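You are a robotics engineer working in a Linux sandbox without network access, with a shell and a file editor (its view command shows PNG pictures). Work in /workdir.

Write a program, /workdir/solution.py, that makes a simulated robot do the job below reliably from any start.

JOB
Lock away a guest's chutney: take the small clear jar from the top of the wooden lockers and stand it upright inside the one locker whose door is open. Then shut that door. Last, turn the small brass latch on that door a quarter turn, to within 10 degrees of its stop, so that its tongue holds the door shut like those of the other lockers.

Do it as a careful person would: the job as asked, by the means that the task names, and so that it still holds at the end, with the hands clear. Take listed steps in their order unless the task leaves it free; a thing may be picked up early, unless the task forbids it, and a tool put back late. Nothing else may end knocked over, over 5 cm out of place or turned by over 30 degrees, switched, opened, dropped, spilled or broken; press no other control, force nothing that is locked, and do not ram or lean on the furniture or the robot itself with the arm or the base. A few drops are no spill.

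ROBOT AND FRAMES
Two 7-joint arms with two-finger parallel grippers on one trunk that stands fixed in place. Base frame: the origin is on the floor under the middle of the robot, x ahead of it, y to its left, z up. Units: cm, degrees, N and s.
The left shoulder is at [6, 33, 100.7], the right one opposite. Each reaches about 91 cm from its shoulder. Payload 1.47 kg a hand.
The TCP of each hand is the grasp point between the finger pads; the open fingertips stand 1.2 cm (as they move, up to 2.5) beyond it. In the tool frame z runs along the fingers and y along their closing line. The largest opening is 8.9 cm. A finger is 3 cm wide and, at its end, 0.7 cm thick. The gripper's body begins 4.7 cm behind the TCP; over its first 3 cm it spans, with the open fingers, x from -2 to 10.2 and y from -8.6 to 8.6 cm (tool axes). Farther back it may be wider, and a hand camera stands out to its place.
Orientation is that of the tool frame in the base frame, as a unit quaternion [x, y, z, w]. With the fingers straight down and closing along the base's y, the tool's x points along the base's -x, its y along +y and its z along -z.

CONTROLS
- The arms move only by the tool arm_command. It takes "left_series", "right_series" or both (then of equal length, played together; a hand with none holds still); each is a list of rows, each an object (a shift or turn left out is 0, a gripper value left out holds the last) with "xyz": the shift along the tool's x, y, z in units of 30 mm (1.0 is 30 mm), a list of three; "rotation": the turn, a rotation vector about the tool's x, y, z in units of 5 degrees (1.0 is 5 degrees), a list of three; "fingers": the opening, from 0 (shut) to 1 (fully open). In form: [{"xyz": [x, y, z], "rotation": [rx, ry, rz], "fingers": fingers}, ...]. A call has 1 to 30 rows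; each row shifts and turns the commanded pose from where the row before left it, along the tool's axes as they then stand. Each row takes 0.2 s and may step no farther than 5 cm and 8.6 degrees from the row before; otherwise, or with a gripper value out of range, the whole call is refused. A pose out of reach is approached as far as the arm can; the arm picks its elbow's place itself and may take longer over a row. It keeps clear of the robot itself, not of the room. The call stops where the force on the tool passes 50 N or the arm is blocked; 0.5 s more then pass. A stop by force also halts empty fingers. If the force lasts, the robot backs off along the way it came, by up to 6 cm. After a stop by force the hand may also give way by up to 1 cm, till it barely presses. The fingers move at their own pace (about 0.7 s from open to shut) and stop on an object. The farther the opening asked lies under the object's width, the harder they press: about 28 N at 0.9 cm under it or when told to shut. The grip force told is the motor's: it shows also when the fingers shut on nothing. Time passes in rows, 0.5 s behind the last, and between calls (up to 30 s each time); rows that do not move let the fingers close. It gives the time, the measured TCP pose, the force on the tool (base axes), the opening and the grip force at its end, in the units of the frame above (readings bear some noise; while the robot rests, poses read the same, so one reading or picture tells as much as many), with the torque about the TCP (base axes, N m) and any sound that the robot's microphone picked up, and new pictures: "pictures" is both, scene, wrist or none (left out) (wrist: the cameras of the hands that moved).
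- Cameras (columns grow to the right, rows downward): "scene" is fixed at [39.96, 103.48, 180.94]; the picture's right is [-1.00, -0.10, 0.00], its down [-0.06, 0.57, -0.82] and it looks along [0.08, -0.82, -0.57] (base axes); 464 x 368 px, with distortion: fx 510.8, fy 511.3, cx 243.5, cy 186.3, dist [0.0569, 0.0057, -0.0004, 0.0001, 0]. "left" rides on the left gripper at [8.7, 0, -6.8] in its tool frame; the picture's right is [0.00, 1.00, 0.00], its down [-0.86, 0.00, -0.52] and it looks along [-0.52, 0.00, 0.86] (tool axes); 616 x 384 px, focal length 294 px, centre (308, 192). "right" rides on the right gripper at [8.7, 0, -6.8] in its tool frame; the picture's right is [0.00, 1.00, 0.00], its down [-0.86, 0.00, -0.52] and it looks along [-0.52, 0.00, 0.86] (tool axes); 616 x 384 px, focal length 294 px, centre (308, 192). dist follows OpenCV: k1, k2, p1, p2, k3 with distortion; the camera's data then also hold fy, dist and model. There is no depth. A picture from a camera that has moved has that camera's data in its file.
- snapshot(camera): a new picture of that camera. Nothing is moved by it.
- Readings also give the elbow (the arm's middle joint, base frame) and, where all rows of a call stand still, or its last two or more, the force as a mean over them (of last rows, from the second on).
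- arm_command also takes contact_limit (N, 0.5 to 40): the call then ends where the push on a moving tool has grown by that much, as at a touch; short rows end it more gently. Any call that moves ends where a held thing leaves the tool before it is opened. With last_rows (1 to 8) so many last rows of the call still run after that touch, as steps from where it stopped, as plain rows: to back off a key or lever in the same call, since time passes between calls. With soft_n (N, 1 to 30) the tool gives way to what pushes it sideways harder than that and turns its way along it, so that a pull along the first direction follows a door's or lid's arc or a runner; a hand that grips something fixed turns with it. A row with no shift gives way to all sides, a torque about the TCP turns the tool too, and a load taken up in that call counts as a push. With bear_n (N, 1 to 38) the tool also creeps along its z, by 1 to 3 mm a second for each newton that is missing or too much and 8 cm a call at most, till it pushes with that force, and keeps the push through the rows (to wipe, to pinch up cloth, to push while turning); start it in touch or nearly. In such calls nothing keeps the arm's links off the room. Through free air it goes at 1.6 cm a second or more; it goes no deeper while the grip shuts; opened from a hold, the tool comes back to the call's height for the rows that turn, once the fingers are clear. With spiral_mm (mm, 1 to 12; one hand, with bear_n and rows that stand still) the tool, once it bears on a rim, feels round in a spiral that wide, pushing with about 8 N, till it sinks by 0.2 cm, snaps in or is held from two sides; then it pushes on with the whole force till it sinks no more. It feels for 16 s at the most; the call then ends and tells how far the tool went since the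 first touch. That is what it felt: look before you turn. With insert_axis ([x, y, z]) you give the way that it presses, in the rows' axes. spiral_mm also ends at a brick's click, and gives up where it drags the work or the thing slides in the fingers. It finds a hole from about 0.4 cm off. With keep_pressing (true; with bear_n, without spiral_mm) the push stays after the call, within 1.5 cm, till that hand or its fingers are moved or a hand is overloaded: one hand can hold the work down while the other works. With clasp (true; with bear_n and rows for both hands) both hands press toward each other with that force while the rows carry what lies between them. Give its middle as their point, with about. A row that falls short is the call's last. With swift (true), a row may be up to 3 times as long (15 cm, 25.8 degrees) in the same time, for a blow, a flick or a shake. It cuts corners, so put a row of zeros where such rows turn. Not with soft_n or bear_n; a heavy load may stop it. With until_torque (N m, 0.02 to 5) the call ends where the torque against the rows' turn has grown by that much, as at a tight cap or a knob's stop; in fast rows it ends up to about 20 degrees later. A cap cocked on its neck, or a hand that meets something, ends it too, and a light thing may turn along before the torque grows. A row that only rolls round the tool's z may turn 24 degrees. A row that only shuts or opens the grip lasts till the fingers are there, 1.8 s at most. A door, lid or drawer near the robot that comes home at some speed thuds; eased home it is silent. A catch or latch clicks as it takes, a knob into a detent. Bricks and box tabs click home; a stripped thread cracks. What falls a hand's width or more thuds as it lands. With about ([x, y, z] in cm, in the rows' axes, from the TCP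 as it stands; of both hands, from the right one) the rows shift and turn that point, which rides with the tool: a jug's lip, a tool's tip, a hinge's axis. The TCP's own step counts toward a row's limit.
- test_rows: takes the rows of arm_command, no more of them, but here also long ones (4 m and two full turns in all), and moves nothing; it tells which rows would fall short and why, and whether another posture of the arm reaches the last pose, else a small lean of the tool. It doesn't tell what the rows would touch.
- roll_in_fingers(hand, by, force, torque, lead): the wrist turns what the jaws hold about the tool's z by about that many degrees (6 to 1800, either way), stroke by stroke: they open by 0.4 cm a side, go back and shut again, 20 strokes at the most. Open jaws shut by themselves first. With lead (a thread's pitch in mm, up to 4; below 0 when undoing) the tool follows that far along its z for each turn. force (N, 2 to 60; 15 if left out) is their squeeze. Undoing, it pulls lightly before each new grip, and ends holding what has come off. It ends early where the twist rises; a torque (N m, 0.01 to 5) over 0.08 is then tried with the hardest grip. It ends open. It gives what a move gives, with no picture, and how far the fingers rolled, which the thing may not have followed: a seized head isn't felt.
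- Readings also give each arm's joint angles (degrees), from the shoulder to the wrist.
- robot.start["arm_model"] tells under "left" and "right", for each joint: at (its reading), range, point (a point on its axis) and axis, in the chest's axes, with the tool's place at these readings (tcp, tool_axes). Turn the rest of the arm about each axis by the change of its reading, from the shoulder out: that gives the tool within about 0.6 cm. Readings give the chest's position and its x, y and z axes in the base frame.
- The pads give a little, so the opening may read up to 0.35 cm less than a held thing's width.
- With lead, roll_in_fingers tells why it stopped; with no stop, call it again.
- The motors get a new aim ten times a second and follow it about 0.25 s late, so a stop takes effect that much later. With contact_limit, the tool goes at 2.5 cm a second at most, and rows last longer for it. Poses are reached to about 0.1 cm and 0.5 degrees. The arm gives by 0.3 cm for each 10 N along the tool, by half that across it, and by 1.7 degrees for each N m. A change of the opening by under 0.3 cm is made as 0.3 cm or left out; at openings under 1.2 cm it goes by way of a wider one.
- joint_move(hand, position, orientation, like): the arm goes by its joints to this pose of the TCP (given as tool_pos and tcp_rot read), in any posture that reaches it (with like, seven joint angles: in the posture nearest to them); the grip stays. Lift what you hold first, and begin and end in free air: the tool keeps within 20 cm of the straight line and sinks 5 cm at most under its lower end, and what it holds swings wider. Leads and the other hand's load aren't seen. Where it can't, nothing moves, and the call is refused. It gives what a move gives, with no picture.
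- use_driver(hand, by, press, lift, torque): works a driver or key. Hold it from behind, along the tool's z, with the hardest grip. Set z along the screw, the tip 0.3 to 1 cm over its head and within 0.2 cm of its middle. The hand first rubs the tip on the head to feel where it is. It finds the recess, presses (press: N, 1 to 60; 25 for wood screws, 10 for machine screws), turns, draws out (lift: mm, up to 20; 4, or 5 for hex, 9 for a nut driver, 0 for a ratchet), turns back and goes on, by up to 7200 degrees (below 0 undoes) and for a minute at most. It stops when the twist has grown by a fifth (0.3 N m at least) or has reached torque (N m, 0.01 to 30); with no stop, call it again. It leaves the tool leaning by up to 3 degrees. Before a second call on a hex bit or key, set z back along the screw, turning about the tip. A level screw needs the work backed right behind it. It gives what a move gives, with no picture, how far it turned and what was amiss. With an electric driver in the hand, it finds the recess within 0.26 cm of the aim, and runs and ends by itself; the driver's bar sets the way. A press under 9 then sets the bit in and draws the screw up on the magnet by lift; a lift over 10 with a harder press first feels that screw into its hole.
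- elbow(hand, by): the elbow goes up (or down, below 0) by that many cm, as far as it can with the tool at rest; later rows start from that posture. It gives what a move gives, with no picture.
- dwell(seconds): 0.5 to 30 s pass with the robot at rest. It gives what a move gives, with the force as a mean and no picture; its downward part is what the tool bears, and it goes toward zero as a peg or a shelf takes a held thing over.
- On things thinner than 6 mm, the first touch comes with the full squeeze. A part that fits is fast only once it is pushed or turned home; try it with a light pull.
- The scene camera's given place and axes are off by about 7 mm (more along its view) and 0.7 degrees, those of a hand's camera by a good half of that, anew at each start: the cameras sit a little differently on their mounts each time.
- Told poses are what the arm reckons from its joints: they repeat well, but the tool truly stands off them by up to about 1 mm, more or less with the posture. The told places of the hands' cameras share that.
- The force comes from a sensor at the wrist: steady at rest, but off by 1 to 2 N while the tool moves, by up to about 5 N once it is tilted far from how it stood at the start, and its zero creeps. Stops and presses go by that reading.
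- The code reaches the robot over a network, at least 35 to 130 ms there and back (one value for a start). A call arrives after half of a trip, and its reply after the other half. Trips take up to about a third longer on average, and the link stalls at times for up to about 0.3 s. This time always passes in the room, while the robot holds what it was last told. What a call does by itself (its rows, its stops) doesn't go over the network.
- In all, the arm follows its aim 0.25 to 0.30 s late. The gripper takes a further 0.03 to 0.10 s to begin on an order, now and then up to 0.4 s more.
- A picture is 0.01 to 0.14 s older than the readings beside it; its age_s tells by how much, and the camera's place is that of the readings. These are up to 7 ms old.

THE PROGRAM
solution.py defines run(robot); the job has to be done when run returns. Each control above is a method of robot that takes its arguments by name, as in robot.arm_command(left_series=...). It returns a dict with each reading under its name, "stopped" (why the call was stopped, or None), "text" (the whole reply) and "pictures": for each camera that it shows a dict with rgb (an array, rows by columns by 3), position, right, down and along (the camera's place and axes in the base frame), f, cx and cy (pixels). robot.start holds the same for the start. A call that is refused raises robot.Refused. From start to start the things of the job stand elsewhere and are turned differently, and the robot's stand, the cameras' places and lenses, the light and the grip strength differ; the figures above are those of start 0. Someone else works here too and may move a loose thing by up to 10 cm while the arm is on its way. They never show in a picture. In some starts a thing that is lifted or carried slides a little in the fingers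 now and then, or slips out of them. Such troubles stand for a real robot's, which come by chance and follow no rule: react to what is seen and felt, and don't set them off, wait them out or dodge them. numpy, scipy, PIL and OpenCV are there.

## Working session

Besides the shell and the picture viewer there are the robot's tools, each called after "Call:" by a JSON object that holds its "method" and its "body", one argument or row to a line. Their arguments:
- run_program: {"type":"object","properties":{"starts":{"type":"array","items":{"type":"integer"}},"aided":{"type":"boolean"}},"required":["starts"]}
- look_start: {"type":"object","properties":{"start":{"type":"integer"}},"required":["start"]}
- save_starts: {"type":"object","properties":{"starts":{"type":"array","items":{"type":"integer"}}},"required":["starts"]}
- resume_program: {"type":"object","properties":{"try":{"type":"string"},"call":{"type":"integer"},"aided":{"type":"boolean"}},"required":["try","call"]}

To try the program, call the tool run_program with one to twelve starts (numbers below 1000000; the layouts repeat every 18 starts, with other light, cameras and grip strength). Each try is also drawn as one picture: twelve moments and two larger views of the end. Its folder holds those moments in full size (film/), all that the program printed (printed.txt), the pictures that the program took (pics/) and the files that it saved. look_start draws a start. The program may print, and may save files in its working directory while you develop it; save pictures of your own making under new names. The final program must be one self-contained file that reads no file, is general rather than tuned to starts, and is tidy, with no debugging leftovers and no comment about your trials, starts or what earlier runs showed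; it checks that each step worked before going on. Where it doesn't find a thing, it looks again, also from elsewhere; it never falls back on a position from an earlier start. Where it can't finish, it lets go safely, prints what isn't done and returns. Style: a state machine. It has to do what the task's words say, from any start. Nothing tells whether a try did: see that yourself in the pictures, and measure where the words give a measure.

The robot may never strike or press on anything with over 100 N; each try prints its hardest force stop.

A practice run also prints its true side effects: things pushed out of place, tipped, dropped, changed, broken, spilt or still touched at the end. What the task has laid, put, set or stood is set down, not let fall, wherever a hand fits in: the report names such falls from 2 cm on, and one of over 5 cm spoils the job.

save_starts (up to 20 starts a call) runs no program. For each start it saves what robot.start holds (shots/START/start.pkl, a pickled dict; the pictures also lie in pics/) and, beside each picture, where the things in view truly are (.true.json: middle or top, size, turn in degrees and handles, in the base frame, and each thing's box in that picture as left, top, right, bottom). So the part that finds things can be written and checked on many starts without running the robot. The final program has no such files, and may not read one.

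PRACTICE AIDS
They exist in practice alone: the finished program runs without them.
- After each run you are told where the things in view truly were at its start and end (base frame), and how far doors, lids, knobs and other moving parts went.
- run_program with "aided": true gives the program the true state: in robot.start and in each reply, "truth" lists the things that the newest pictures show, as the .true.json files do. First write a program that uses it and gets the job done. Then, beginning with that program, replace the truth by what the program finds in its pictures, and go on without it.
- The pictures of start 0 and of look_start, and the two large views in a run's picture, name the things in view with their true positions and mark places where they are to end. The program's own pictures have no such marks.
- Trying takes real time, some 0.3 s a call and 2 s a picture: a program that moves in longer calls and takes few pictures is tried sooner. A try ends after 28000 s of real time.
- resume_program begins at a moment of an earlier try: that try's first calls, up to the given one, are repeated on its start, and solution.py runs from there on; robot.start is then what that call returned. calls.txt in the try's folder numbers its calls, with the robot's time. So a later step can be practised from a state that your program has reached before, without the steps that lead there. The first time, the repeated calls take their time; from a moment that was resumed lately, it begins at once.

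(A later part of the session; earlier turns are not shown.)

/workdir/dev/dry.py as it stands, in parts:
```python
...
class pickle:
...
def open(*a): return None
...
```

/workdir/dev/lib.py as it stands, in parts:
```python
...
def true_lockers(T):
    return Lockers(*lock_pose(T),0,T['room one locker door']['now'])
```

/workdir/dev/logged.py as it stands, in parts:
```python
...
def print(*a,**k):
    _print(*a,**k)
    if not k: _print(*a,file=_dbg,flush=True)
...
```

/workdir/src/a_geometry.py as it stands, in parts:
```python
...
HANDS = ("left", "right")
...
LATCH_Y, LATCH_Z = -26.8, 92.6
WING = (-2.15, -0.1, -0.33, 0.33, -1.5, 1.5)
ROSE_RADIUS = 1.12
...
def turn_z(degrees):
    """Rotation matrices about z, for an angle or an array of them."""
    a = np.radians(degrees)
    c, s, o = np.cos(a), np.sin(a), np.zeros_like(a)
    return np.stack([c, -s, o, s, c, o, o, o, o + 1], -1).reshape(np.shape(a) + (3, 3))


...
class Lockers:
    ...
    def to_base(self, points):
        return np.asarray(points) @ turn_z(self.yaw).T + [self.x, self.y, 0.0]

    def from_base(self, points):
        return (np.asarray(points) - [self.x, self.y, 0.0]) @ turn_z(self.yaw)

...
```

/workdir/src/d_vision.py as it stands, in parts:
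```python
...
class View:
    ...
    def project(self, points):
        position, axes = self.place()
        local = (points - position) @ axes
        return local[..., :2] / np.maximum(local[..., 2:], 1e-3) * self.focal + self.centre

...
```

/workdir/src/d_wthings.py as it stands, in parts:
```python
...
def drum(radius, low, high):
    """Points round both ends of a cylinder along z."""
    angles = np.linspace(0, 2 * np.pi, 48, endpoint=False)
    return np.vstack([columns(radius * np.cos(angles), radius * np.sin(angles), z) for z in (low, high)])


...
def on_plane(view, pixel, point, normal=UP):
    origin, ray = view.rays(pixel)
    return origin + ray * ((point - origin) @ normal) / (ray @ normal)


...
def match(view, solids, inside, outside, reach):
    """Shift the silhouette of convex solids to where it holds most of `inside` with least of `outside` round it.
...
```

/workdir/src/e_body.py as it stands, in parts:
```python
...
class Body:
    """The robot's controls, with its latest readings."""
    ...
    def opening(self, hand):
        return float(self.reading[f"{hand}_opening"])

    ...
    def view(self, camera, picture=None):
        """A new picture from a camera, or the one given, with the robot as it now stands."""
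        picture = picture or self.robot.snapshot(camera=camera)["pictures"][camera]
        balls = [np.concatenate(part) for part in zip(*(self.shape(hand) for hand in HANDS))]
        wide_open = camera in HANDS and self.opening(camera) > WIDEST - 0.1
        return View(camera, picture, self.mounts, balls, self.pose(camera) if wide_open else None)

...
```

```bash
cd /workdir && cat src/a_geometry.py src/b_planning.py; cat dev/lib.py dev/logged.py
```

```text
"""Lock away the chutney: jar into the open locker, door shut, latch turned.

Units are cm, degrees, N and s. The lockers' frame has its origin on the floor under the hinge of
the leftmost doors, X into the lockers, Y to the left as one faces them, and Z up. A hand pose in
that frame is [x, y, z, heading, pitch, roll]: pitch tips the fingers down, and at no roll the
hand's camera is on top.

The file runs from geometry through planning, paths and vision to the controls and the state machine, Job.
"""
from collections import Counter
from dataclasses import dataclass, replace
from enum import Enum
from itertools import product

import cv2
import numpy as np
from scipy.optimize import least_squares
from scipy.spatial.transform import Rotation

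HANDS = ("left", "right")
CAMERAS = ("scene", *HANDS)
WIDEST = 8.9
ARM_GIVE = np.array([0.01, 0.01, 0.025])     # cm for each N along the tool's axes, reckoned low
DOOR_PRESS = 6.0                             # N that hold the door against its frame
UP = np.array([0.0, 0.0, 1.0])

# The furniture, in the lockers' frame. Boxes are (x0, x1, y0, y1, z0, z1).
TOP_Z, SHELF_Z, WALL_X, BAY, ROW = 105.6, 73.6, 27.2, 30.0, 32.0
CARCASS = (2.1, 26.3, -90.6, 0.9, 8.0, TOP_Z)
PLINTH = (5.3, 26.3, -90.1, -0.3, 0.0, 8.0)
KEY_CHEST = (13.4, 27.2, -84.4, -43.2, 110.0, 147.4)
DOOR = (0.2, 1.85, -29.55, -0.1, 73.1, 104.6)
LABEL = (0.1, 0.2, -19.2, -10.5, 100.7, 103.8)
LATCH_Y, LATCH_Z = -26.8, 92.6
WING = (-2.15, -0.1, -0.33, 0.33, -1.5, 1.5)
ROSE_RADIUS = 1.12
JAR_RADIUS, JAR_HEIGHT = 3.1, 9.8
LID_RADIUS, LID_HEIGHT = 2.61, 1.9
TIN_RADIUS, TIN_HEIGHT = 3.6, 11.0
# The rest of the room, drawn large: the low furniture beside the lockers, all behind the robot, and the notice.
ROOM = ((-60, WALL_X, -300, -95, 0, 100), (-300, -72, -300, 300, 0, 90), (-300, -118, -300, 300, 0, 300),
        (24.5, WALL_X, -36, -1, 140, 200))

# The robot's table, mast and head, in the base frame.
TRUNK = ((-15, 18, -46, 46, 0, 74), (-13, -7, -3, 3, 74, 146), (-13, 7, -9, 9, 144, 162))

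# The left arm, held straight up, as rods (link, end, end); an end is (x, y, z, radius) from the shoulder.
ARM_RODS = (
    (0, (0, 0, -22, 5.0), (0, 0, 0, 5.0)), (0, (0, -4, 0, 5.0), (0, -7, 0, 5.0)),
    (1, (0, -8, 0, 5.2), (0, -8, 12, 5.2)), (1, (0, -3, 12, 5.0), (0, 0, 17, 4.8)),
    (2, (0, 0, 20, 4.7), (5.2, -1.5, 29.3, 4.9)), (2, (5.2, 2, 29.3, 4.8), (5.2, 5, 29.3, 4.8)),
    (3, (5.2, 7.5, 29.3, 4.8), (-2.5, 7, 39.5, 4.7)), (3, (-2.5, 3, 39.5, 4.7), (-2.5, 0, 39.5, 4.7)),
    (3, (-2.5, 0, 43, 4.5), (-2.5, 0, 47, 4.4)),
    (4, (-2.5, 2, 50, 4.3), (-2.5, 6, 56, 4.1)), (4, (-2.5, 6, 60, 4.2), (-2.5, 6, 63.5, 4.4)),
    (5, (-2.5, 2, 63.5, 4.4), (-2.5, -1.5, 63.5, 4.4)), (5, (-6.5, 0, 63, 4.4), (-10.4, 0, 62.5, 4.6)),
    (5, (-10.1, 0, 66.5, 4.2), (-6.5, 0, 66.5, 4.0)),
)
# The gripper's body as balls (x, y, z, radius) in the tool frame.
CAMERA, CAMERA_DIP = (8.7, 0.0, -6.8), 31.0
FINGER = (-1.47, 1.46, 4.44, 5.22, -4.0, 1.1)
PALM = (
    (0, -3.2, -6.8, 2.7), (0, 0, -6.8, 2.6), (0, 3.2, -6.8, 2.7), (0, -2.2, -10, 3.4), (0, 2.2, -10, 3.4),
    (0, -1.5, -13, 4.0), (0, 1.5, -13, 4.0), (0, 0, -17, 4.2), (0, -4.2, -16.7, 1.4), (0, 4.2, -16.7, 1.4),
    (9.3, 0, -8.1, 2.2), (6, 0, -10.3, 1.4), (-3.8, 0, -10, 2.5),
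)

# How far a hand's camera, and the scene's, may sit off its told place: shifts and turns in its own axes.
MOUNT_PLAY = (0.25, 0.25, 0.5, 0.25, 0.25, 0.25), (0.4, 0.4, 0.8, 0.4, 0.4, 0.4)


class Setback(Exception):
    """A step didn't work out; the message says what was seen."""


# Geometry.

def other(hand):
    return HANDS[hand == HANDS[0]]


def unit(v):
    v = np.asarray(v, float)
    return v / np.linalg.norm(v, axis=-1, keepdims=True)


def turn_z(degrees):
    """Rotation matrices about z, for an angle or an array of them."""
    a = np.radians(degrees)
    c, s, o = np.cos(a), np.sin(a), np.zeros_like(a)
    return np.stack([c, -s, o, s, c, o, o, o, o + 1], -1).reshape(np.shape(a) + (3, 3))


def hand_axes(heading, pitch, roll):
    """The tool's axes, as columns, for arrays of angles."""
    p = np.radians(pitch)
    c, s, o = np.cos(p), np.sin(p), np.zeros_like(p)
    tipped = np.stack([s, o, c, o, o - 1, o, c, o, -s], -1).reshape(np.shape(p) + (3, 3))
    return turn_z(heading) @ tipped @ turn_z(roll)


def hand_angles(axes):
    """Heading, pitch and roll for the tool's axes."""
    heading = np.degrees(np.arctan2(axes[..., 1, 2], axes[..., 0, 2]))
    pitch = np.degrees(np.arcsin(-axes[..., 2, 2].clip(-1, 1)))
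    rolled = np.swapaxes(hand_axes(heading, pitch, 0 * pitch), -1, -2) @ axes
    return columns(heading, pitch, np.degrees(np.arctan2(rolled[..., 1, 0], rolled[..., 0, 0])))


def columns(*values):
    """Numbers and equally long arrays side by side."""
    return np.stack(np.broadcast_arrays(*values), -1).astype(float)


def finger_balls(opening):
    """Both fingers at this opening as balls in the tool frame: first the knuckles, then the pads."""
    y = opening / 2
    lead = 2.45 - 1.25 * (opening / 8.9) ** 3
    half = [(0, y * 0.75 + 4.2, -3.9 - 0.3 * opening, 1.3), (0, y + 2.2, lead - 5.7, 1.4),
            (0, y + 0.6, lead - 3.4, 1.6), (0, y + 0.4, lead - 1.1, 1.2)]
    return np.array([(x, side * y, z, r) for x, y, z, r in half for side in (-1, 1)])


@dataclass(frozen=True)
class Lockers:
    """Where the lockers stand, which bay of the top row is open, and how far its door has swung."""
    x: float
    y: float
    yaw: float
    bay: int = 0
    swing: float = 0.0

    @property
    def hinge(self):
        return np.array([0.0, -BAY * self.bay, 0.0])

    @property
    def middle(self):
        """The Y of the open locker's middle."""
        return self.hinge[1] - 14.8

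    def to_base(self, points):
        return np.asarray(points) @ turn_z(self.yaw).T + [self.x, self.y, 0.0]

    def from_base(self, points):
        return (np.asarray(points) - [self.x, self.y, 0.0]) @ turn_z(self.yaw)

    def on_door(self, points):
        """Points given from the hinge of a shut door, in the lockers' frame as the open door stands."""
        return np.asarray(points) @ turn_z(-self.swing).T + self.hinge

    def tool_pose(self, poses):
        """The TCP and the tool's axes in the base frame, for hand poses in the lockers' frame."""
        poses = np.asarray(poses, float)
        return self.to_base(poses[..., :3]), hand_axes(poses[..., 3] + self.yaw, poses[..., 4], poses[..., 5])

    def hand_pose(self, position, axes):
        return np.r_[self.from_base(position), hand_angles(turn_z(-self.yaw) @ axes)]


def level_under(foot):
    """The height of the top or the shelf on which a jar with its foot there would come to stand; or None."""
    x, y, z = foot
    if x > CARCASS[0] + 2.5 and CARCASS[2] + 3 < y < CARCASS[3] - 3:
        return next((level for level in (TOP_Z, SHELF_Z) if z > level - 2), None)
    return None


class Arm:
    """Kinematics of one arm, for many postures at once."""

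    def __init__(self, start, hand):
        model = start["arm_model"][hand]
        chest, origin = np.array(start["chest axes"], float).T, np.array(start["chest position"], float)
        self.hand = hand
        self.home, self.range = np.array(model["at"], float), np.array(model["range"], float)
        self.point = np.array(model["point"]) @ chest.T + origin
        self.axis = unit(model["axis"]) @ chest.T
        self.tcp = chest @ model["tcp"] + origin
        self.tool_axes = Rotation.from_matrix(chest @ np.array(model["tool_axes"]).T).as_matrix()
        self.skew = np.cross(np.eye(3), self.axis[:, None])
        rot, shift = (a[0] for a in self.links(np.zeros((1, 7))))
        mirror = np.array([1, 1 if hand == "left" else -1, 1])
        links, balls = [], []
        for link, a, b in ARM_RODS:
            a, b = np.array(a, float), np.array(b, float)
            for ball in np.linspace(a, b, 1 + int(np.ceil(np.linalg.norm(b[:3] - a[:3]) / 4.5))):
                links.append(link)
                balls.append([*rot[link].T @ (self.point[0] + mirror * ball[:3] - shift[link]), ball[3]])
        self.ball_link, self.link_balls = np.array(links), np.array(balls)

    def links(self, q):
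        """Each link's rotation and shift from where it stood at the start."""
        angle = np.radians(q - self.home)[..., None, None]
        own = np.eye(3) + np.sin(angle) * self.skew + (1 - np.cos(angle)) * (self.skew @ self.skew)
        offset = self.point - np.einsum("njab,jb->nja", own, self.point)
        rot, shift = [own[:, 0]], [offset[:, 0]]
        for j in range(1, 7):
            shift.append(shift[-1] + np.einsum("nab,nb->na", rot[-1], offset[:, j]))
            rot.append(rot[-1] @ own[:, j])
        return np.stack(rot, 1), np.stack(shift, 1)

    def tool(self, q):
        rot, shift = self.links(q)
        return rot[:, 6] @ self.tcp + shift[:, 6], rot[:, 6] @ self.tool_axes

    def balls(self, q, in_hand):
        """Centres and radii of the balls that cover the arm, followed by those given in the tool frame."""
        rot, shift = self.links(q)
        parts = [self.link_balls[self.ball_link == j, :3] for j in range(6)]
        parts.append(in_hand[:, :3] @ self.tool_axes.T + self.tcp)
        centres = [part @ rot[:, j].transpose(0, 2, 1) + shift[:, j, None] for j, part in enumerate(parts)]
        return np.concatenate(centres, 1), np.r_[self.link_balls[:, 3], in_hand[:, 3]]

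    def reach(self, q, position, axes, rounds):
        """Move postures to tool poses by least joint motion, as the robot does; also gives what is missed."""
        for left in range(rounds, -1, -1):
            rot, shift = self.links(q)
            tcp = rot[:, 6] @ self.tcp + shift[:, 6]
            twist = Rotation.from_matrix(axes @ (rot[:, 6] @ self.tool_axes).transpose(0, 2, 1)).as_rotvec()
            error = np.hstack([position - tcp, 30 * twist])
            if not left:
                return q, np.linalg.norm(error, axis=1)
            axis = np.einsum("njab,jb->nja", rot, self.axis)
            lever = tcp[:, None] - np.einsum("njab,jb->nja", rot, self.point) - shift
            jac = np.concatenate([np.cross(axis, lever), 30 * axis], 2)
            pull = np.linalg.solve(jac.transpose(0, 2, 1) @ jac + 0.5 * np.eye(6), error[..., None])
            step = np.degrees(jac @ pull)[..., 0]
            step *= np.minimum(1, 30 / (np.abs(step).max(1, keepdims=True) + 1e-9))
            q = np.clip(q + step, *self.range.T)


# Planning.

def box_distance(points, boxes):
    """Distance from each point to the nearest of some boxes that lie along the axes."""
    x, y, z = (np.ascontiguousarray(points[..., i], np.float32) for i in range(3))
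    nearest = np.full(x.shape, np.inf, np.float32)
    for x0, x1, y0, y1, z0, z1 in np.asarray(boxes, np.float32):
        spans = (x, x0, x1), (y, y0, y1), (z, z0, z1)
        gaps = (np.maximum(np.maximum(low - v, v - high), 0) for v, low, high in spans)
        np.minimum(nearest, sum(gap * gap for gap in gaps), out=nearest)
    return np.sqrt(nearest)


def ball_gap(centres, radii, others, other_radii):
    """The least gap between two sets of balls, for each posture."""
    a, b = centres.astype(np.float32), others.astype(np.float32)
    square = (a * a).sum(-1)[..., None] + (b * b).sum(-1)[..., None, :] - 2 * a @ np.swapaxes(b, -1, -2)
    reach = (radii[:, None] + other_radii).astype(np.float32)
    return (np.sqrt(np.maximum(square, 0)) - reach).min((-1, -2))


@dataclass(frozen=True)
class Space:
    """What a moving arm has to keep clear of, and the shape of its hand."""
    lockers: Lockers
    things: tuple = ()          # (x, y, foot z, radius, height) in the lockers' frame
    other_arm: tuple = None     # centres and radii of its balls
    opening: float = 8.9
    jar: object = None          # for each candidate, how far below the pads the foot of a held jar hangs
    touching: bool = False      # the finger pads are meant to touch something
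    wary: bool = False          # loose things may stand anywhere on top of the lockers
    berth: float = 0.0          # more room for the hand, which may swing wide in a joint move

    def solids(self):
        y = self.lockers.hinge[1]
        front, back, right, left, _, _ = CARCASS
        boxes = [(0, back, right, left, 0, SHELF_Z), (front, WALL_X, right, left, TOP_Z - 1.8, TOP_Z),
                 (0, back, right, y - 28.8, 0, TOP_Z), (front, back, y - 0.9, left, 0, TOP_Z),
                 (back, WALL_X, right, left, 0, TOP_Z), (WALL_X, 200, -300, 300, 0, 300),
                 (KEY_CHEST[0] - 1.7, *KEY_CHEST[1:]), (KEY_CHEST[0] - 4.3, back, -77, -51, 112, 143), *ROOM]
        if self.wary:
            boxes.append((front, back, right, left, TOP_Z, TOP_Z + TIN_HEIGHT))
        if self.lockers.bay:
            boxes.append((0, back, y + 0.4, left, 0, TOP_Z))
        for bay in range(3):
            knobs = LATCH_Y - BAY * bay
            boxes.append((-2.6, 0, knobs - 2, knobs + 2, 0, 65 if bay == self.lockers.bay else 95))
        return boxes

    def clearance(self, arm, q, swing=None, candidates=0):
        """The least gap to the room and to the rest of the robot, for each posture."""
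        fingers = finger_balls(self.opening)[:4 if self.touching else 8]
        load = [] if self.jar is None else [(0, 0, GRIP_DEPTH, JAR_RADIUS + 0.3)] * 3
        centres, radii = arm.balls(q, np.array([*PALM, *fingers, *load]))
        if load:
            centres[:, -3:, 2] += [2.6, 4.9, 7.2] - self.jar[candidates, None]
        link = np.r_[arm.ball_link, np.full(len(radii) - len(arm.ball_link), 6)]
        moving, size = centres[:, link > 0], radii[link > 0]
        local = self.lockers.from_base(moving)
        swing = np.broadcast_to(self.lockers.swing if swing is None else swing, len(q))
        on_door = (local - self.lockers.hinge) @ turn_z(-swing)
        fittings = (-2.6, 3.4, LATCH_Y - 1.5, LATCH_Y + 1.5, 81, 94.5)
        gap = np.minimum(box_distance(local, self.solids()), box_distance(on_door, [DOOR, fittings]))
        for x, y, foot, radius, height in self.things:
            aside = np.maximum(np.hypot(local[..., 0] - x, local[..., 1] - y) - radius, 0)
            above = np.maximum(np.abs(local[..., 2] - foot - height / 2) - height / 2, 0)
            gap = np.minimum(gap, np.hypot(aside, above))
        gap = (np.minimum(gap - self.berth * (link[link > 0] == 6), box_distance(moving, TRUNK) - 1.5) - size).min(1)
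        for near, far in ((link <= 1, link >= 4), (link == 2, link >= 5), (link == 3, link == 6)):
            gap = np.minimum(gap, ball_gap(centres[:, near], radii[near], centres[:, far], radii[far]) - 1)
        if self.other_arm is not None:
            gap = np.minimum(gap, ball_gap(moving, size, *self.other_arm) - 2)
        return gap


@dataclass
class Leg:
    """A stretch of hand poses for many candidates, [candidate, step, 6], and the space it runs through."""
    poses: np.ndarray
    space: Space
    swings: np.ndarray = None   # the door's angle at each step, where the hand moves it
    slack: float = 0.0          # clearance that this leg may do without


@dataclass
class Plan:
    """An arm, the posture to begin in, and the choices that shape its path."""
    arm: Arm
    q: np.ndarray
    choices: np.ndarray
    cost: float
    clearance: float


def line(a, b, steps):
    """Evenly spaced poses after a, up to b."""
    a, b = np.broadcast_arrays(a, b)
    return a[..., None, :] + np.linspace(0, 1, steps + 1)[1:, None] * (b - a)[..., None, :]


def rehearse(arm, q, legs):
    """Run postures along their legs. Gives each one's least clearance, its cost (infinite if it fails) and its end."""
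    q, count = q.copy(), len(q)
    alive, least, cost = np.arange(count), np.full(count, np.inf), np.zeros(count)
    worst, steps = np.zeros(count), sum(leg.poses.shape[1] for leg in legs)
    for leg in legs:
        for k in range(leg.poses.shape[1]):
            if not len(alive):
                return least, np.full(count, np.inf), q
            new, missed = arm.reach(q[alive], *leg.space.lockers.tool_pose(leg.poses[alive, k]), rounds=3)
            jump = np.abs(new - q[alive]).max(1)
            spare = np.minimum(new - arm.range[:, 0], arm.range[:, 1] - new).min(1)
            gap = leg.space.clearance(arm, new, None if leg.swings is None else leg.swings[k], alive) + leg.slack
            strain = (np.maximum(0, 20 - spare) / 5) ** 2 + (np.maximum(0, jump - 12) / 4) ** 2
            strain += (np.maximum(0, 50 - new[:, 3]) / 6) ** 2 + np.maximum(0, 5 - gap) ** 2
            q[alive], least[alive] = new, np.minimum(least[alive], gap)
            cost[alive] += strain / steps
            worst[alive] = np.maximum(worst[alive], strain)
            alive = alive[(missed < 0.1) & (jump < 35) & (spare > 3) & (gap > -1.0)]
    total = np.full(count, np.inf)
    total[alive] = (cost + 0.5 * worst)[alive]
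    return least, total, q


def search(arm, q_now, space, task, rng, need, count=900):
    """Sample choices and postures, then refine the best. Gives the plans with enough clearance, best first."""
    low, high = np.array(task.bounds, float).T
    choices, q, cost, least = np.zeros((0, len(low))), np.zeros((0, 7)), np.zeros(0), np.zeros(0)
    for spread in (None, None, 0.2, 0.1, 0.05):
        if spread is None or not len(cost):
            fresh = rng.uniform(low, high, (count, len(low)))
            seeds = rng.uniform([-150, -60, -150, 40, -150, -70, -150], [150, 90, 150, 150, 150, 150, 150], (count, 7))
            seeds[::5] = q_now + rng.normal(0, 15, seeds[::5].shape)
        else:
            parents = rng.integers(min(len(cost), 25), size=count // 3)
            shake = rng.normal(0, spread, (len(parents), len(low)))
            fresh = np.clip(choices[parents] + shake * (high - low), low, high)
            seeds = q[parents] + rng.normal(0, 120 * spread, (len(parents), 7))
        first = task.legs(space, fresh)[0]
        seeds, missed = arm.reach(seeds, *first.space.lockers.tool_pose(first.poses[:, 0]), rounds=22)
        fresh, seeds = fresh[missed < 0.1], seeds[missed < 0.1]
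        if not len(fresh):
            continue
        gaps, costs, _ = rehearse(arm, seeds, task.legs(space, fresh))
        costs += task.liking(fresh) + 10 * np.maximum(0, need - gaps)
        costs += np.abs(seeds - q_now).sum(1) / 200 + (np.maximum(0, seeds[:, 3] - 155) / 5) ** 2      # hard to get to
        choices, q, cost, least = map(np.concatenate, zip((choices, q, cost, least), (fresh, seeds, costs, gaps)))
        order = np.argsort(cost)[:min(40, np.isfinite(cost).sum())]
        choices, q, cost, least = choices[order], q[order], cost[order], least[order]
    return [Plan(arm, *row) for row in zip(q, choices, cost, least) if row[3] >= need]


def route(arm, space, start, goal, rng, margin=4.0):
    """Postures between which the joints can move evenly from start to goal, or None (two trees that meet)."""
    ends = np.array([start, goal])
    limits = [(kind, kind.clearance(arm, ends) - 0.3) for kind in (space, replace(space, berth=0.0))]

    def free(a, b):
        """The share of the way from a to b that is clear; the margin shrinks toward a tight start or goal."""
        q = line(a, b, 1 + int(np.linalg.norm(b - a) / 3.0))
        grown = np.linalg.norm(q[:, None] - ends, axis=2) / 15
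        good = np.all([kind.clearance(arm, q) >= np.minimum(margin, (gaps + grown).min(1)) for kind, gaps in limits], 0)
        return 1.0 if good.all() else np.argmin(good) / len(q)

    def grow(tree, target, reach):
        near = int(np.argmin(np.linalg.norm(np.array([node for node, _ in tree]) - target, axis=1)))
        a = tree[near][0]
        b = a + (target - a) * min(1, reach / (np.linalg.norm(target - a) + 1e-9))
        share = free(a, b)
        if share > 0:
            tree.append((a + share * (b - a), near))
        return share

    def branch(tree):
        nodes, k = [], len(tree) - 1
        while k is not None:
            node, k = tree[k]
            nodes.append(node)
        return nodes

    def shortened(nodes):
        pieces = (line(a, b, 1 + int(np.linalg.norm(b - a) / 25)) for a, b in zip(nodes, nodes[1:]))
        path, kept = np.vstack([nodes[0], *pieces]), [0]
        while kept[-1] < len(path) - 1:
            k = kept[-1]
            kept.append(next((j for j in range(len(path) - 1, k + 1, -1) if free(path[k], path[j]) == 1), k + 1))
        return list(path[kept])

    if free(start, goal) == 1:
        return [start, goal]
    trees = [(start, None)], [(goal, None)]
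    for attempt in range(1500):
        first, second = trees[attempt % 2], trees[1 - attempt % 2]
        target = start + rng.uniform() * (goal - start) + rng.normal(0, 25 + attempt / 15, 7)
        target = np.clip(target, arm.range[:, 0] + 6, arm.range[:, 1] - 6)
        if grow(first, target, 60) > 0 and grow(second, first[-1][0], 1000) == 1:
            return shortened(branch(trees[0])[::-1] + branch(trees[1])[1:])
    return None


import sys,glob,time; sys.path.insert(0,'/workdir/dev')
from tr import *
for f in sorted(glob.glob('/workdir/src/[a-z]_*.py')): exec(compile(open(f).read(),f,'exec'))
np.set_printoptions(precision=1,suppress=True,linewidth=200)
def true_lockers(T):
    return Lockers(*lock_pose(T),0,T['room one locker door']['now'])


import pickle, time as _time
_dbg=open('dbg.txt','w')
def DBG(*a): print(*a,file=_dbg,flush=True)
_print=print
def print(*a,**k):
    _print(*a,**k)
    if not k: _print(*a,file=_dbg,flush=True)
class Logged:
    def __init__(s,robot): s._r=robot; s.start=robot.start; s.Refused=robot.Refused; s.log=[('start',{},robot.start)]
    def __getattr__(s,name):
        def f(**k):
            try: r=getattr(s._r,name)(**k)
            except s.Refused as e: DBG('   REFUSED',name,str(e)[:100]); raise
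            s.log.append((name,k,r))
            for key in r:
                if 'sound' in key or 'heard' in key: DBG('   SOUND',key,r[key])
            if r.get('stopped'): DBG('   STOPPED',len(s.log)-1,name,r['stopped'][:110],r['time'])
            return r
        return f
def run(robot):
    np.set_printoptions(precision=2,suppress=True,linewidth=200)
    rb=Logged(robot); j=Job(rb)
    for st in State:
        n=st.name.lower()
        if hasattr(j,n):
            def w(f=getattr(j,n),n=n): DBG('==',n,'call',len(rb.log),'t',j.body.reading['time']); return f()
            setattr(j,n,w)
    try: j.run()
    finally: pickle.dump(rb.log,open('log.pkl','wb'))
```

```bash
cd /workdir && cat src/d_vision.py; ls runs | tail -30; cat dev/build.sh
```

```text
# Finding the lockers in pictures.

class View:
    """One picture as a pinhole camera sees it, with maps of the colours that matter."""

    def __init__(self, camera, picture, mounts, robot_balls, open_hand=None):
        self.camera, self.mounts, self.robot_balls = camera, mounts, robot_balls
        self.open_hand = open_hand      # the pose of the camera's own hand, if its fingers stand wide open
        axes = np.array([picture[k] for k in ("right", "down", "along")], float).T
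        self.told = np.array(picture["position"], float), axes
        self.focal = np.array([picture["f"], picture.get("fy", picture["f"])], float)
        self.centre = np.array([picture["cx"], picture["cy"]], float)
        rgb = picture["rgb"].astype(np.float32)
        if picture.get("dist") is not None:
            lens = np.block([[np.diag(self.focal), self.centre[:, None]], [np.array([[0, 0, 1]])]])
            distortion = np.array(picture["dist"], float)
            maps = cv2.initUndistortRectifyMap(lens, distortion, None, lens, rgb.shape[1::-1], cv2.CV_32FC1)
            rgb = cv2.remap(rgb, *maps, cv2.INTER_LINEAR, borderMode=cv2.BORDER_REPLICATE)
        self.rgb = cv2.GaussianBlur(rgb, (0, 0), 0.8)
        self.size = np.array(rgb.shape[1::-1])
        r, g, b = np.moveaxis(self.rgb, -1, 0)
        self.wood = ramp((r - g - 0.6 * np.maximum(g - b, 0)) / (r + g + 10), 0.03, 0.13)
        hue = (g - b) / np.maximum(r - b + 4, 4)
        self.yellow = ramp(-np.abs(hue - 0.8), -0.46, -0.3) * ramp((r - b) / (r + 10), 0.25, 0.45)
        self.brass = ramp((g - b) / (r + 15), 0.15, 0.3)
        self.green = ramp((g - np.maximum(r, b)) / (g + 15), 0.06, 0.18)
        self.black = (1 - self.wood) * ramp(-g, -100, -70)

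    def place(self):
        """The camera's position and axes, corrected for how it sits on its mount."""
        (position, axes), mount = self.told, self.mounts[self.camera]
        return position + axes @ mount[:3], axes @ Rotation.from_rotvec(mount[3:], degrees=True).as_matrix()

    def project(self, points):
        position, axes = self.place()
        local = (points - position) @ axes
        return local[..., :2] / np.maximum(local[..., 2:], 1e-3) * self.focal + self.centre

    def rays(self, pixels):
        position, axes = self.place()
        x, y = np.moveaxis((pixels - self.centre) / self.focal, -1, 0)
        return position, unit(columns(x, y, 1) @ axes.T)

    def framed(self, pixels, margin=3):
        return ((pixels >= margin) & (pixels < self.size - margin)).all(-1)

    def robot_distance(self, pixels):
        """How far off the robot stands in the way at these pixels (infinite where it doesn't)."""
        origin, rays = self.rays(pixels)
        centres, radii = self.robot_balls
        offsets = centres - origin
        apart = np.linalg.norm(offsets, axis=1) > radii + 1.5
        ahead = rays @ offsets[apart].T
        hit = (ahead > 0) & ((offsets[apart] ** 2).sum(1) - ahead ** 2 < (radii[apart] + 0.3) ** 2)
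        return np.min([np.where(hit, ahead, np.inf).min(-1), *(pierce(origin, rays, box) for box in TRUNK)], 0)

    def edges(self, pixels, normals, inside, reach):
        """Where, along each normal, the colour `inside` ends; and for which of them such an edge is there."""
        steps = np.arange(-reach - 3, reach + 4)
        places = (pixels[:, None] + steps[:, None] * normals[:, None]).astype(np.float32)
        rgb, colour = (cv2.remap(image, places, None, cv2.INTER_LINEAR, borderMode=cv2.BORDER_REPLICATE)
                       for image in (self.rgb, inside))
        slope = np.linalg.norm(rgb[:, 2:] - rgb[:, :-2], axis=2)[:, 1:-1]
        drop = (colour[:, :-6] - colour[:, 6:]).clip(0)
        rows = np.arange(len(pixels))
        best = 1 + np.argmax(slope[:, 1:-1] * drop * np.exp(-(steps[3:-3] / reach) ** 2), 1)
        before, peak, after = (slope[rows, best + k] for k in (-1, 0, 1))
        offset = steps[best + 2] + (after - before) / (2 * (2 * peak - before - after).clip(1e-3))
        found = (drop[rows, best - 1] > 0.5) & (peak >= np.maximum(before, after))
        return pixels + offset.clip(-reach, reach)[:, None] * normals, found


def ramp(values, low, high):
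    return np.clip((values - low) / (high - low), 0, 1).astype(np.float32)


def soften(gaps, scale):
    """Misfits shrunk so that the stray ones count for little."""
    return np.sign(gaps) * scale * np.sqrt(np.log1p((gaps / scale) ** 2))


def pierce(origins, rays, box):
    """How far along each ray it enters a box (infinite if it misses)."""
    near, far = 0, np.inf
    for k in range(3):
        pace = 1 / (rays[..., k] + 1e-9)
        a, b = (box[2 * k] - origins[..., k]) * pace, (box[2 * k + 1] - origins[..., k]) * pace
        near, far = np.maximum(near, np.minimum(a, b)), np.minimum(far, np.maximum(a, b))
    return np.where(near < far, near, np.inf)


def moved_box(box, y, z):
    return tuple(np.add(box, (0, 0, y, y, z, z)))


def furniture(lockers):
    """What is seen of the furniture, as (box, is it wood, is it on the open door)."""
    parts = [(box, True, False) for box in (CARCASS, KEY_CHEST, PLINTH)]
    for bay in range(3):
        for row in range(3):
            swings = bay == lockers.bay and row == 0
            y = 0 if swings else -BAY * bay
            parts += [(moved_box(DOOR, y, -ROW * row), True, swings), (moved_box(LABEL, y, -ROW * row), False, swings)]
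    return parts


def cast(lockers, view, pixels):
    """Whether the furniture shows wood at these pixels, and how far off it is."""
    origin, rays = view.rays(pixels)
    origin, rays = lockers.from_base(origin), rays @ turn_z(lockers.yaw)
    swung = (origin - lockers.hinge) @ turn_z(-lockers.swing), rays @ turn_z(-lockers.swing)
    parts = furniture(lockers)
    distances = np.array([pierce(*(swung if swings else (origin, rays)), box) for box, _, swings in parts])
    nearest = distances.min(0)
    return np.array([wood for _, wood, _ in parts])[distances.argmin(0)] & np.isfinite(nearest), nearest


def box_edges(box, spacing):
    """Points along a box's edges, and the edge's direction at each."""
    limits = np.reshape(box, (3, 2))
    points, directions = [], []
    for k, (low, high) in enumerate(limits):
        count = int(np.ceil((high - low) / spacing - 0.1))
        spans = list(limits)
        spans[k] = low + (np.arange(count) + 0.5) * (high - low) / max(count, 1)
        points.append(np.stack(np.meshgrid(*spans), -1).reshape(-1, 3))
        directions.append(np.tile(np.eye(3)[k], (len(points[-1]), 1)))
    return np.vstack(points), np.vstack(directions)


def rim(view, points, directions, covers):
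    """Picks the points that lie on a thing's outline; gives their numbers, pixels and outward normals."""
    pixels = view.project(points)
    chosen = np.flatnonzero(view.framed(pixels))
    pixels = pixels[chosen]
    normals = unit(view.project(points[chosen] + 0.01 * directions[chosen]) - pixels + 1e-12)[:, ::-1] * [1, -1]
    side = covers(pixels - 0.7 * normals).astype(int) - covers(pixels + 0.7 * normals)
    return chosen[side != 0], pixels[side != 0], (normals * side[:, None])[side != 0]


def placed(lockers, points, on_door):
    return lockers.to_base(np.where(on_door[:, None], lockers.on_door(points), points))


def wood_outline(lockers, view, reach):
    """The furniture's outline in sight: its points, which are on the door, normals, edges seen, and which were."""
    pieces = [(*box_edges(box, 2.0 if wood else 0.9), swings) for box, wood, swings in furniture(lockers)]
    points, directions = (np.vstack([piece[k] for piece in pieces]) for k in (0, 1))
    on_door = np.concatenate([np.full(len(p), swings) for p, _, swings in pieces])
    spots = placed(lockers, points, on_door)
    chosen, pixels, normals = rim(view, spots, placed(lockers, points + directions, on_door) - spots,
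                                  lambda pixels: cast(lockers, view, pixels)[0])
    distance = np.linalg.norm(spots[chosen] - view.place()[0], axis=1)
    open_view = np.minimum(cast(lockers, view, pixels)[1] + 0.5, view.robot_distance(pixels)) > distance
    chosen, pixels, normals = chosen[open_view], pixels[open_view], normals[open_view]
    if not len(chosen):
        return points[chosen], on_door[chosen], normals, pixels, np.zeros(0, bool)
    return points[chosen], on_door[chosen], normals, *view.edges(pixels, normals, view.wood, reach)


def finger_outline(view, reach):
    """The outline of the open fingers' ends: its points, the normals, the edges seen, and which were."""
    tcp, axes = view.open_hand
    boxes = FINGER, (*FINGER[:2], -FINGER[3], -FINGER[2], *FINGER[4:])
    points, directions = (np.vstack(part) for part in zip(*(box_edges(box, 0.2) for box in boxes)))
    near_end = points[:, 2] > -1
    points, directions = points[near_end] @ axes.T + tcp, directions[near_end] @ axes.T

    def covers(pixels):
        origin, rays = view.rays(pixels)
        return np.isfinite([pierce((origin - tcp) @ axes, rays @ axes, box) for box in boxes]).any(0)

    chosen, pixels, normals = rim(view, points, directions, covers)
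    return points[chosen], normals, *view.edges(pixels, normals, view.black, reach)


def guess_lockers(views, rng):
    """The lockers' rough place and open door: where the furniture's silhouette covers the wood best."""
    def samples(pitch):
        for view in views:
            pixels = np.mgrid[pitch // 2:view.size[0]:pitch, pitch // 2:view.size[1]:pitch].reshape(2, -1).T
            pixels = pixels[np.isinf(view.robot_distance(pixels))]
            origin, rays = view.rays(pixels)
            yield origin, rays.astype(np.float32), 2.5 * view.wood[pixels[:, 1], pixels[:, 0]] - 1.5

    def score(guesses, sampled):
        x, y, yaw, bay, swing = guesses.T
        turn, swung, total = turn_z(yaw).astype(np.float32), turn_z(-swing).astype(np.float32), 0
        for origin, rays, worth in sampled:
            origins, rays = (origin - columns(x, y, 0)[:, None]).astype(np.float32) @ turn, rays @ turn
            distance = np.minimum(pierce(origins, rays, (0, *CARCASS[1:])), pierce(origins, rays, KEY_CHEST))
            if swing.any():
                hinges = columns(0, -BAY * bay, 0)[:, None].astype(np.float32)
                distance = np.minimum(distance, pierce((origins - hinges) @ swung, rays @ swung, DOOR))
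            total = total + np.isfinite(distance) @ worth
        return total

    stands = np.mgrid[30:95:7, -60:135:7, :1].reshape(3, -1).T
    turns = [columns(*(stands @ turn_z(yaw).T)[:, :2].T, yaw, 0, 0) for yaw in range(-180, 180, 10)]
    sparse, dense = list(samples(26)), list(samples(14))
    best = np.vstack(turns)[np.argsort(-np.concatenate([score(guesses, sparse) for guesses in turns]))[:40]]
    for spread in (1.0, 1.0, 0.6, 0.4, 0.25, 0.15):
        fresh = best[rng.integers(len(best), size=400)]
        shake = rng.normal(0, spread, fresh.shape) * [3, 3, 4, 0, 12]
        fresh[:, :2] = np.einsum("nab,nb->na", turn_z(shake[:, 2])[:, :2, :2], fresh[:, :2])
        fresh += shake
        anew = rng.random(len(fresh)) < (0.8 if spread == 1 else 0.2)
        fresh[anew, 3:] = columns(rng.integers(3, size=anew.sum()), rng.uniform(10, 120, anew.sum()))
        guesses = np.vstack([best, fresh])
        best = guesses[np.argsort(-score(guesses, dense))[:20]]
    x, y, yaw, bay, swing = best[0]
    return Lockers(x, y, yaw, int(bay), swing)


def fit_lockers(lockers, views, reaches):
    """Lay the outlines of furniture and fingers on the pictures' edges. Corrects the cameras' mounts too."""
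    mounts = views[0].mounts
    play = np.concatenate([MOUNT_PLAY[camera == "scene"] for camera in mounts])

    def adopt(values):
        mounts.update(zip(list(mounts), values[4:].reshape(-1, 6)))
        return Lockers(*values[:3], lockers.bay, values[3])

    for reach in reaches:
        woodwork = [(view, *(part[found] for part in parts)) for view in views
                    for *parts, found in [wood_outline(lockers, view, reach)]]
        fingers = [(view, *(part[found] for part in parts)) for view in views if view.open_hand
                   for *parts, found in [finger_outline(view, reach)]]

        def misfit(values):
            trial = adopt(values)
            outlines = [(view, placed(trial, points, on_door), *rest) for view, points, on_door, *rest in woodwork]
            gaps = np.concatenate([((view.project(points) - seen) * normals).sum(1)
                                   for view, points, normals, seen in outlines + fingers])
            return np.r_[soften(gaps, reach / 4) / 2, values[4:] / play]

        start = np.r_[lockers.x, lockers.y, lockers.yaw, lockers.swing, np.concatenate(list(mounts.values()))]
        lockers = adopt(least_squares(misfit, start, max_nfev=12).x)
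    return lockers


def agreement(lockers, views):
    """The shares of the whole outline, and of the door's, that lie on edges of the pictures."""
    hits, door = [], []
    for view in views:
        points, on_door, normals, seen, found = wood_outline(lockers, view, 4)
        hits.append(found & (np.abs(((view.project(placed(lockers, points, on_door)) - seen) * normals).sum(1)) < 1.5))
        door.append(hits[-1][on_door])
    hits, door = np.concatenate(hits), np.concatenate(door)
    return hits.sum() / max(len(hits), 300), door.sum() / max(len(door), 30)
014_start13
014_start17
014_start5
015_start26
015_start29
015_start33
015_start36
015_start39
015_start41
016_start18
016_start19
016_start20
016_start21
016_start22
016_start24
016_start25
016_start27
017_start16
017_start27
017_start33
017_start39
018_start16
018_start26
018_start33
018_start34
018_start44
018_start51
019_start15
019_start69
019_start87
#!/bin/bash
cd /workdir; python3 - "$@" <<'P'
import glob,sys,re
s='\n\n\n'.join(open(f).read().strip('\n') for f in sorted(glob.glob('src/[a-z]_*.py')))+'\n'
if not sys.argv[1:]: s=re.sub(r'(?m)^ *DBG\(.*\n','',s)
for extra in sys.argv[1:]: s+=open(extra).read()
open('solution.py','w').write(s); compile(s,'s','exec'); print(len(s.splitlines()),'lines')
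P
```

```bash
cd /workdir && cat runs/019_start15/dbg.txt | tail -30; cat dev/twistdoor.py; cat dev/tr.py | head -40; ls runs/019_start15
```

```text
== seek call 66 t 77.9
Jar upright at [ 10.7 -10.8] in the locker.
== shut call 66 t 77.9
   plan left [  21.18   15.14   -5.16   17.65   36.19 -180.  ] [  67.76  -37.98 -133.46   85.02   26.3   118.71   53.35] 3.8 3.9
   route left 6.0 None [2.69 2.99 2.99]
   route left 6.0 None [2.69 2.99 2.99]
   route left 3.0 6 [2.69 2.99 2.99]
   STOPPED 89 arm_command stopped in row 11 (left hand): the force on the tool changed by as much as was asked; the commanded pose now l 135.7
   short -0.05
== latch call 91 t 137.5
   plan left [-15.15   0.8    4.25] [ 86.31 103.1  -41.92 162.45  64.72 -82.41 -92.22] 22.1 2.4
   route left 6.0 None [ 2.68 -0.89 -3.65]
   route left 6.0 None [ 2.68 -0.89 -3.65]
   route left 3.0 None [ 2.68 -0.89 -3.65]
   route left 0.0 4 [ 2.68 -0.89 -3.65]
Setback in trying to turn the latch: it isn't seen on the door.
== shut call 106 t 176.3
   plan left [ 24.35  37.68  -8.79  30.03  34.5  -15.81] [ 75.35 -69.2  -33.26 154.25 100.45 -60.81 -98.5 ] 2.3 4.2
   route left 6.0 5 [0.65 2.71 2.71]
   STOPPED 118 arm_command stopped in row 19 (left hand): the force on the tool changed by as much as was asked; the commanded pose now l 199.1
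   short 0.01
== latch call 120 t 200.8
   plan left [-15.79   0.25   4.26] [ 86.04 103.28 -41.49 161.77  65.86 -82.49  87.26] 20.6 2.4
   route left 6.0 5 [ 2.68 -1.43 -3.65]
   route left 6.0 8 [ 3.1  -1.43 -3.65]
   route left 3.0 4 [ 1.59 -1.43 -3.65]
   STOPPED 177 arm_command stopped in row 4 (left hand): the torque grew by the amount asked; the commanded pose is now the measured one 290.5
== clear call 181 t 293.8
   route left 6.0 5 [ 3.51 11.01 11.01]
Done: the jar is locked away.
import pickle,sys,glob,numpy as np
for d in sorted(sum((glob.glob(g) for g in sys.argv[1:]),[])):
    try: log=pickle.load(open(d+'/log.pkl','rb'))
    except Exception: continue
    out=[];first=True
    for i,(n,k,r) in enumerate(log):
        def st(r):
            T={t['name'][-5:]:t['now'] for t in r.get('truth',[]) if t['name'] in('room one locker latch','room one locker door')}
            return f"{T.get('latch',np.nan):.0f}/{T.get(' door',np.nan):.1f}"
        if 'until_torque' in k:
            if first: out+= ['['+st(log[i-3][2]),st(log[i-1][2])+']']; first=False
            out.append(st(r)+('*' if r['stopped'] else ''))
    print(d[5:],*out)
import json,pickle,glob,numpy as np
def truth(i):
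    T={}
    for c in ['scene','left','right']:
        for t in json.load(open(f'/workdir/shots/{i}/pics/000_{c}.true.json'))['things']:
            T.setdefault(t['name'],t)
    return T
def start(i): return pickle.load(open(f'/workdir/shots/{i}/start.pkl','rb'))
if __name__=='__main__':
  for i in range(18):
    T=truth(i); s=start(i)
    print('==',i,s['left_tool_pos'],s['right_tool_pos'],s['chest position'],'cam',s['pictures']['scene']['position'])
    for n,t in T.items():
        if 'drawer' in n or 'key' in n: continue
        if 'door' in n or 'latch' in n:
            if t['now']==0: continue
        print('   ',{k:v for k,v in t.items() if k not in('box','moves','tilt')})
def lock_pose(T):
    d=T['room one locker door']; v=np.array(d['centre'][:2])-d['pivot'][:2]
    yaw=np.degrees(np.arctan2(v[1],v[0]))-(np.degrees(np.arctan2(-14.8,1.0))-d['now'])
    return np.array([d['pivot'][0],d['pivot'][1],(round(yaw/5)*5+180)%360-180])
calls.txt
dbg.txt
film
film.png
log.pkl
pics
printed.txt
solution.py
```

```bash
cd /workdir && cat > dev/latchscores.py <<'E'
from lib import *
import pickle,os
def scores(lockers, view, pivot):
    corners = np.stack(np.meshgrid(*np.reshape(WING, (3, 2))), -1).reshape(-1, 3)
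    rose = drum(ROSE_RADIUS, 0.0, 0.2)[:, ::-1]
    place, sights = np.array([0.0, *pivot]), []
    reach = int(1.5 * view.focal[0] / np.linalg.norm(lockers.to_base(place) - view.place()[0]))
    for turned in range(-15, 111, 3):
        wing = Rotation.from_euler("x", -turned, degrees=True).apply(corners)
        solids = [lockers.to_base(place + solid) for solid in (wing, rose)]
        shift, score = match(view, solids, view.brass, view.brass, reach)
        sights.append((score, turned, *shift))
    score, turned, *shift = max(sights)
    middle = lockers.to_base(place - [0.5, 0, 0])
    found = lockers.from_base(on_plane(view, view.project(middle) + shift, middle, turn_z(lockers.yaw)[:, 0]))
    return score,turned,found[1:]-pivot
class R:
    def __init__(s,st): s.start=st
def latch_views(d):
    log=pickle.load(open(d+'/log.pkl','rb'))
    T={t['name']:t for t in log[0][2].get('truth',[])}
    if 'room one locker door' not in T: return
    lk=replace(true_lockers(T),swing=0.0)
    body=Body(R(log[0][2])); door=85; lat=None
    for i,(n,k,r) in enumerate(log):
        for t in r.get('truth',[]):
            if t['name']=='room one locker door': door=t['now']
            if t['name']=='room one locker latch': lat=t['now']
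        if n=='snapshot':
            c=k['camera']
            if c in HANDS and door<2 and 2.5<body.opening(c)<3.5:
                yield i,lk,body.view(c,r['pictures'][c]),lat,body
        elif 'left_tool_pos' in r: body.reading=r
if __name__=='__main__':
  for d in sorted(sum((glob.glob(g) for g in sys.argv[1:]),[])):
    if not os.path.exists(d+'/log.pkl'): continue
    out=[]
    for i,lk,v,lat,body in latch_views(d):
        p=np.array([LATCH_Y,LATCH_Z])
        s,t,e=scores(lk,v,p); f=max(scores(lk,v,p+o)[0] for o in ([5,0],[0,4.5]))
        out.append(f"[{i} {s:.2f} {t}/{lat:.0f} e{np.abs(e).max():.1f} f{f:.2f}]")
    print(d[5:],*out,flush=True)
E
cd dev && (cd .. && OMP_NUM_THREADS=1 PYTHONPATH=dev timeout 550 python3 dev/latchscores.py 'runs/01[5-9]*')
```

```text
Traceback (most recent call last):
  File "/workdir/dev/latchscores.py", line 1, in <module>
    from lib import *
  File "/workdir/dev/lib.py", line 3, in <module>
    for f in sorted(glob.glob('/workdir/src/[a-z]_*.py')): exec(compile(open(f).read(),f,'exec'))
                                                           ~~~~^^^^^^^^^^^^^^^^^^^^^^^^^^^^^^^^^^
  File "/workdir/src/a_geometry.py", line 15, in <module>
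    import cv2
ModuleNotFoundError: No module named 'cv2'
```

```bash
cd /workdir && OMP_NUM_THREADS=1 timeout 570 python3 dev/latchscores.py 'runs/01[5-9]*'
```

```text
015_start26 [81 0.77 3/90 e0.4 f0.00] [83 0.72 0/90 e0.5 f0.01] [105 0.74 87/-0 e0.3 f0.07]
015_start29 [108 0.79 0/90 e0.4 f0.04] [110 0.77 0/90 e0.5 f0.04] [132 0.69 87/-0 e0.3 f0.18]
015_start33 [148 0.83 0/90 e0.3 f0.02] [150 0.85 0/90 e0.3 f0.03] [172 0.70 87/0 e0.3 f0.06]
015_start36 [154 0.78 3/90 e0.3 f0.02] [156 0.79 0/90 e0.3 f0.03] [178 0.79 90/0 e0.3 f0.17]
015_start39 [83 0.86 0/90 e0.5 f0.01] [85 0.89 0/90 e0.5 f0.04] [111 0.74 90/0 e0.3 f0.21]
015_start41 [83 0.86 3/90 e0.4 f0.06] [85 0.88 0/90 e0.4 f0.06] [107 0.79 90/-0 e0.6 f0.05]
016_start18 [91 0.84 0/90 e0.4 f0.02] [93 0.87 0/90 e0.4 f0.04] [115 0.77 90/0 e0.1 f0.21]
016_start19 [85 0.80 0/90 e0.4 f0.08] [87 0.78 0/90 e0.3 f0.13] [107 0.89 90/0 e0.4 f0.02]
016_start20 [72 0.81 3/90 e0.3 f0.01] [74 0.82 0/90 e0.3 f0.01] [96 0.77 87/-0 e0.3 f0.08]
016_start21 [92 0.85 0/90 e0.2 f0.02] [94 0.84 0/90 e0.2 f0.02] [116 0.72 90/-0 e0.1 f0.19]
016_start22 [85 0.81 -3/90 e0.3 f0.11] [87 0.79 0/90 e0.4 f0.18] [109 0.85 90/-0 e0.3 f0.03]
016_start24
016_start25 [107 0.81 0/90 e0.1 f0.01] [109 0.82 0/90 e0.2 f0.01] [131 0.73 87/0 e0.2 f0.14]
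016_start27 [85 0.83 3/90 e0.5 f0.01] [87 0.80 3/90 e0.5 f0.01] [103 0.65 30/61 e0.5 f0.04] [126 0.69 30/61 e0.6 f0.01] [128 0.70 30/61 e0.5 f0.04] [148 0.75 87/-0 e0.5 f0.19]
017_start16
017_start27 [90 0.83 3/90 e0.5 f0.01] [92 0.78 3/90 e0.5 f0.01] [114 0.72 90/0 e0.5 f0.20]
017_start33
017_start39 [94 0.86 -3/90 e0.5 f0.01] [96 0.89 0/90 e0.5 f0.02] [118 0.75 90/0 e0.3 f0.19]
018_start16 [78 0.80 0/90 e0.2 f0.00] [80 0.79 0/90 e0.3 f0.00] [102 0.75 87/0 e0.4 f0.04]
018_start26 [99 0.76 3/90 e0.4 f0.00] [101 0.73 0/90 e0.4 f0.01] [123 0.74 87/-0 e0.4 f0.09]
018_start33 [175 0.56 0/90 e0.5 f0.07] [177 0.60 0/90 e0.5 f0.12] [199 0.81 90/-0 e0.4 f0.27]
018_start34 [73 0.85 0/90 e0.4 f0.02] [75 0.87 0/90 e0.5 f0.01] [97 0.77 87/0 e0.6 f0.06]
018_start44 [74 0.73 3/90 e0.4 f0.16] [76 0.65 3/90 e0.4 f0.12] [96 0.69 87/-0 e0.2 f0.17]
018_start51 [77 0.73 3/90 e0.2 f0.14] [79 0.69 3/90 e0.2 f0.12] [99 0.76 93/0 e0.1 f0.12]
019_start15 [101 0.54 0/90 e0.6 f0.09] [156 0.79 0/90 e0.3 f0.00] [158 0.75 3/90 e0.3 f0.00] [180 0.72 90/0 e0.3 f0.04]
019_start69 [69 0.59 0/90 e0.5 f0.16] [71 0.61 0/90 e0.6 f0.19] [91 0.84 90/0 e0.5 f0.33]
019_start87
```

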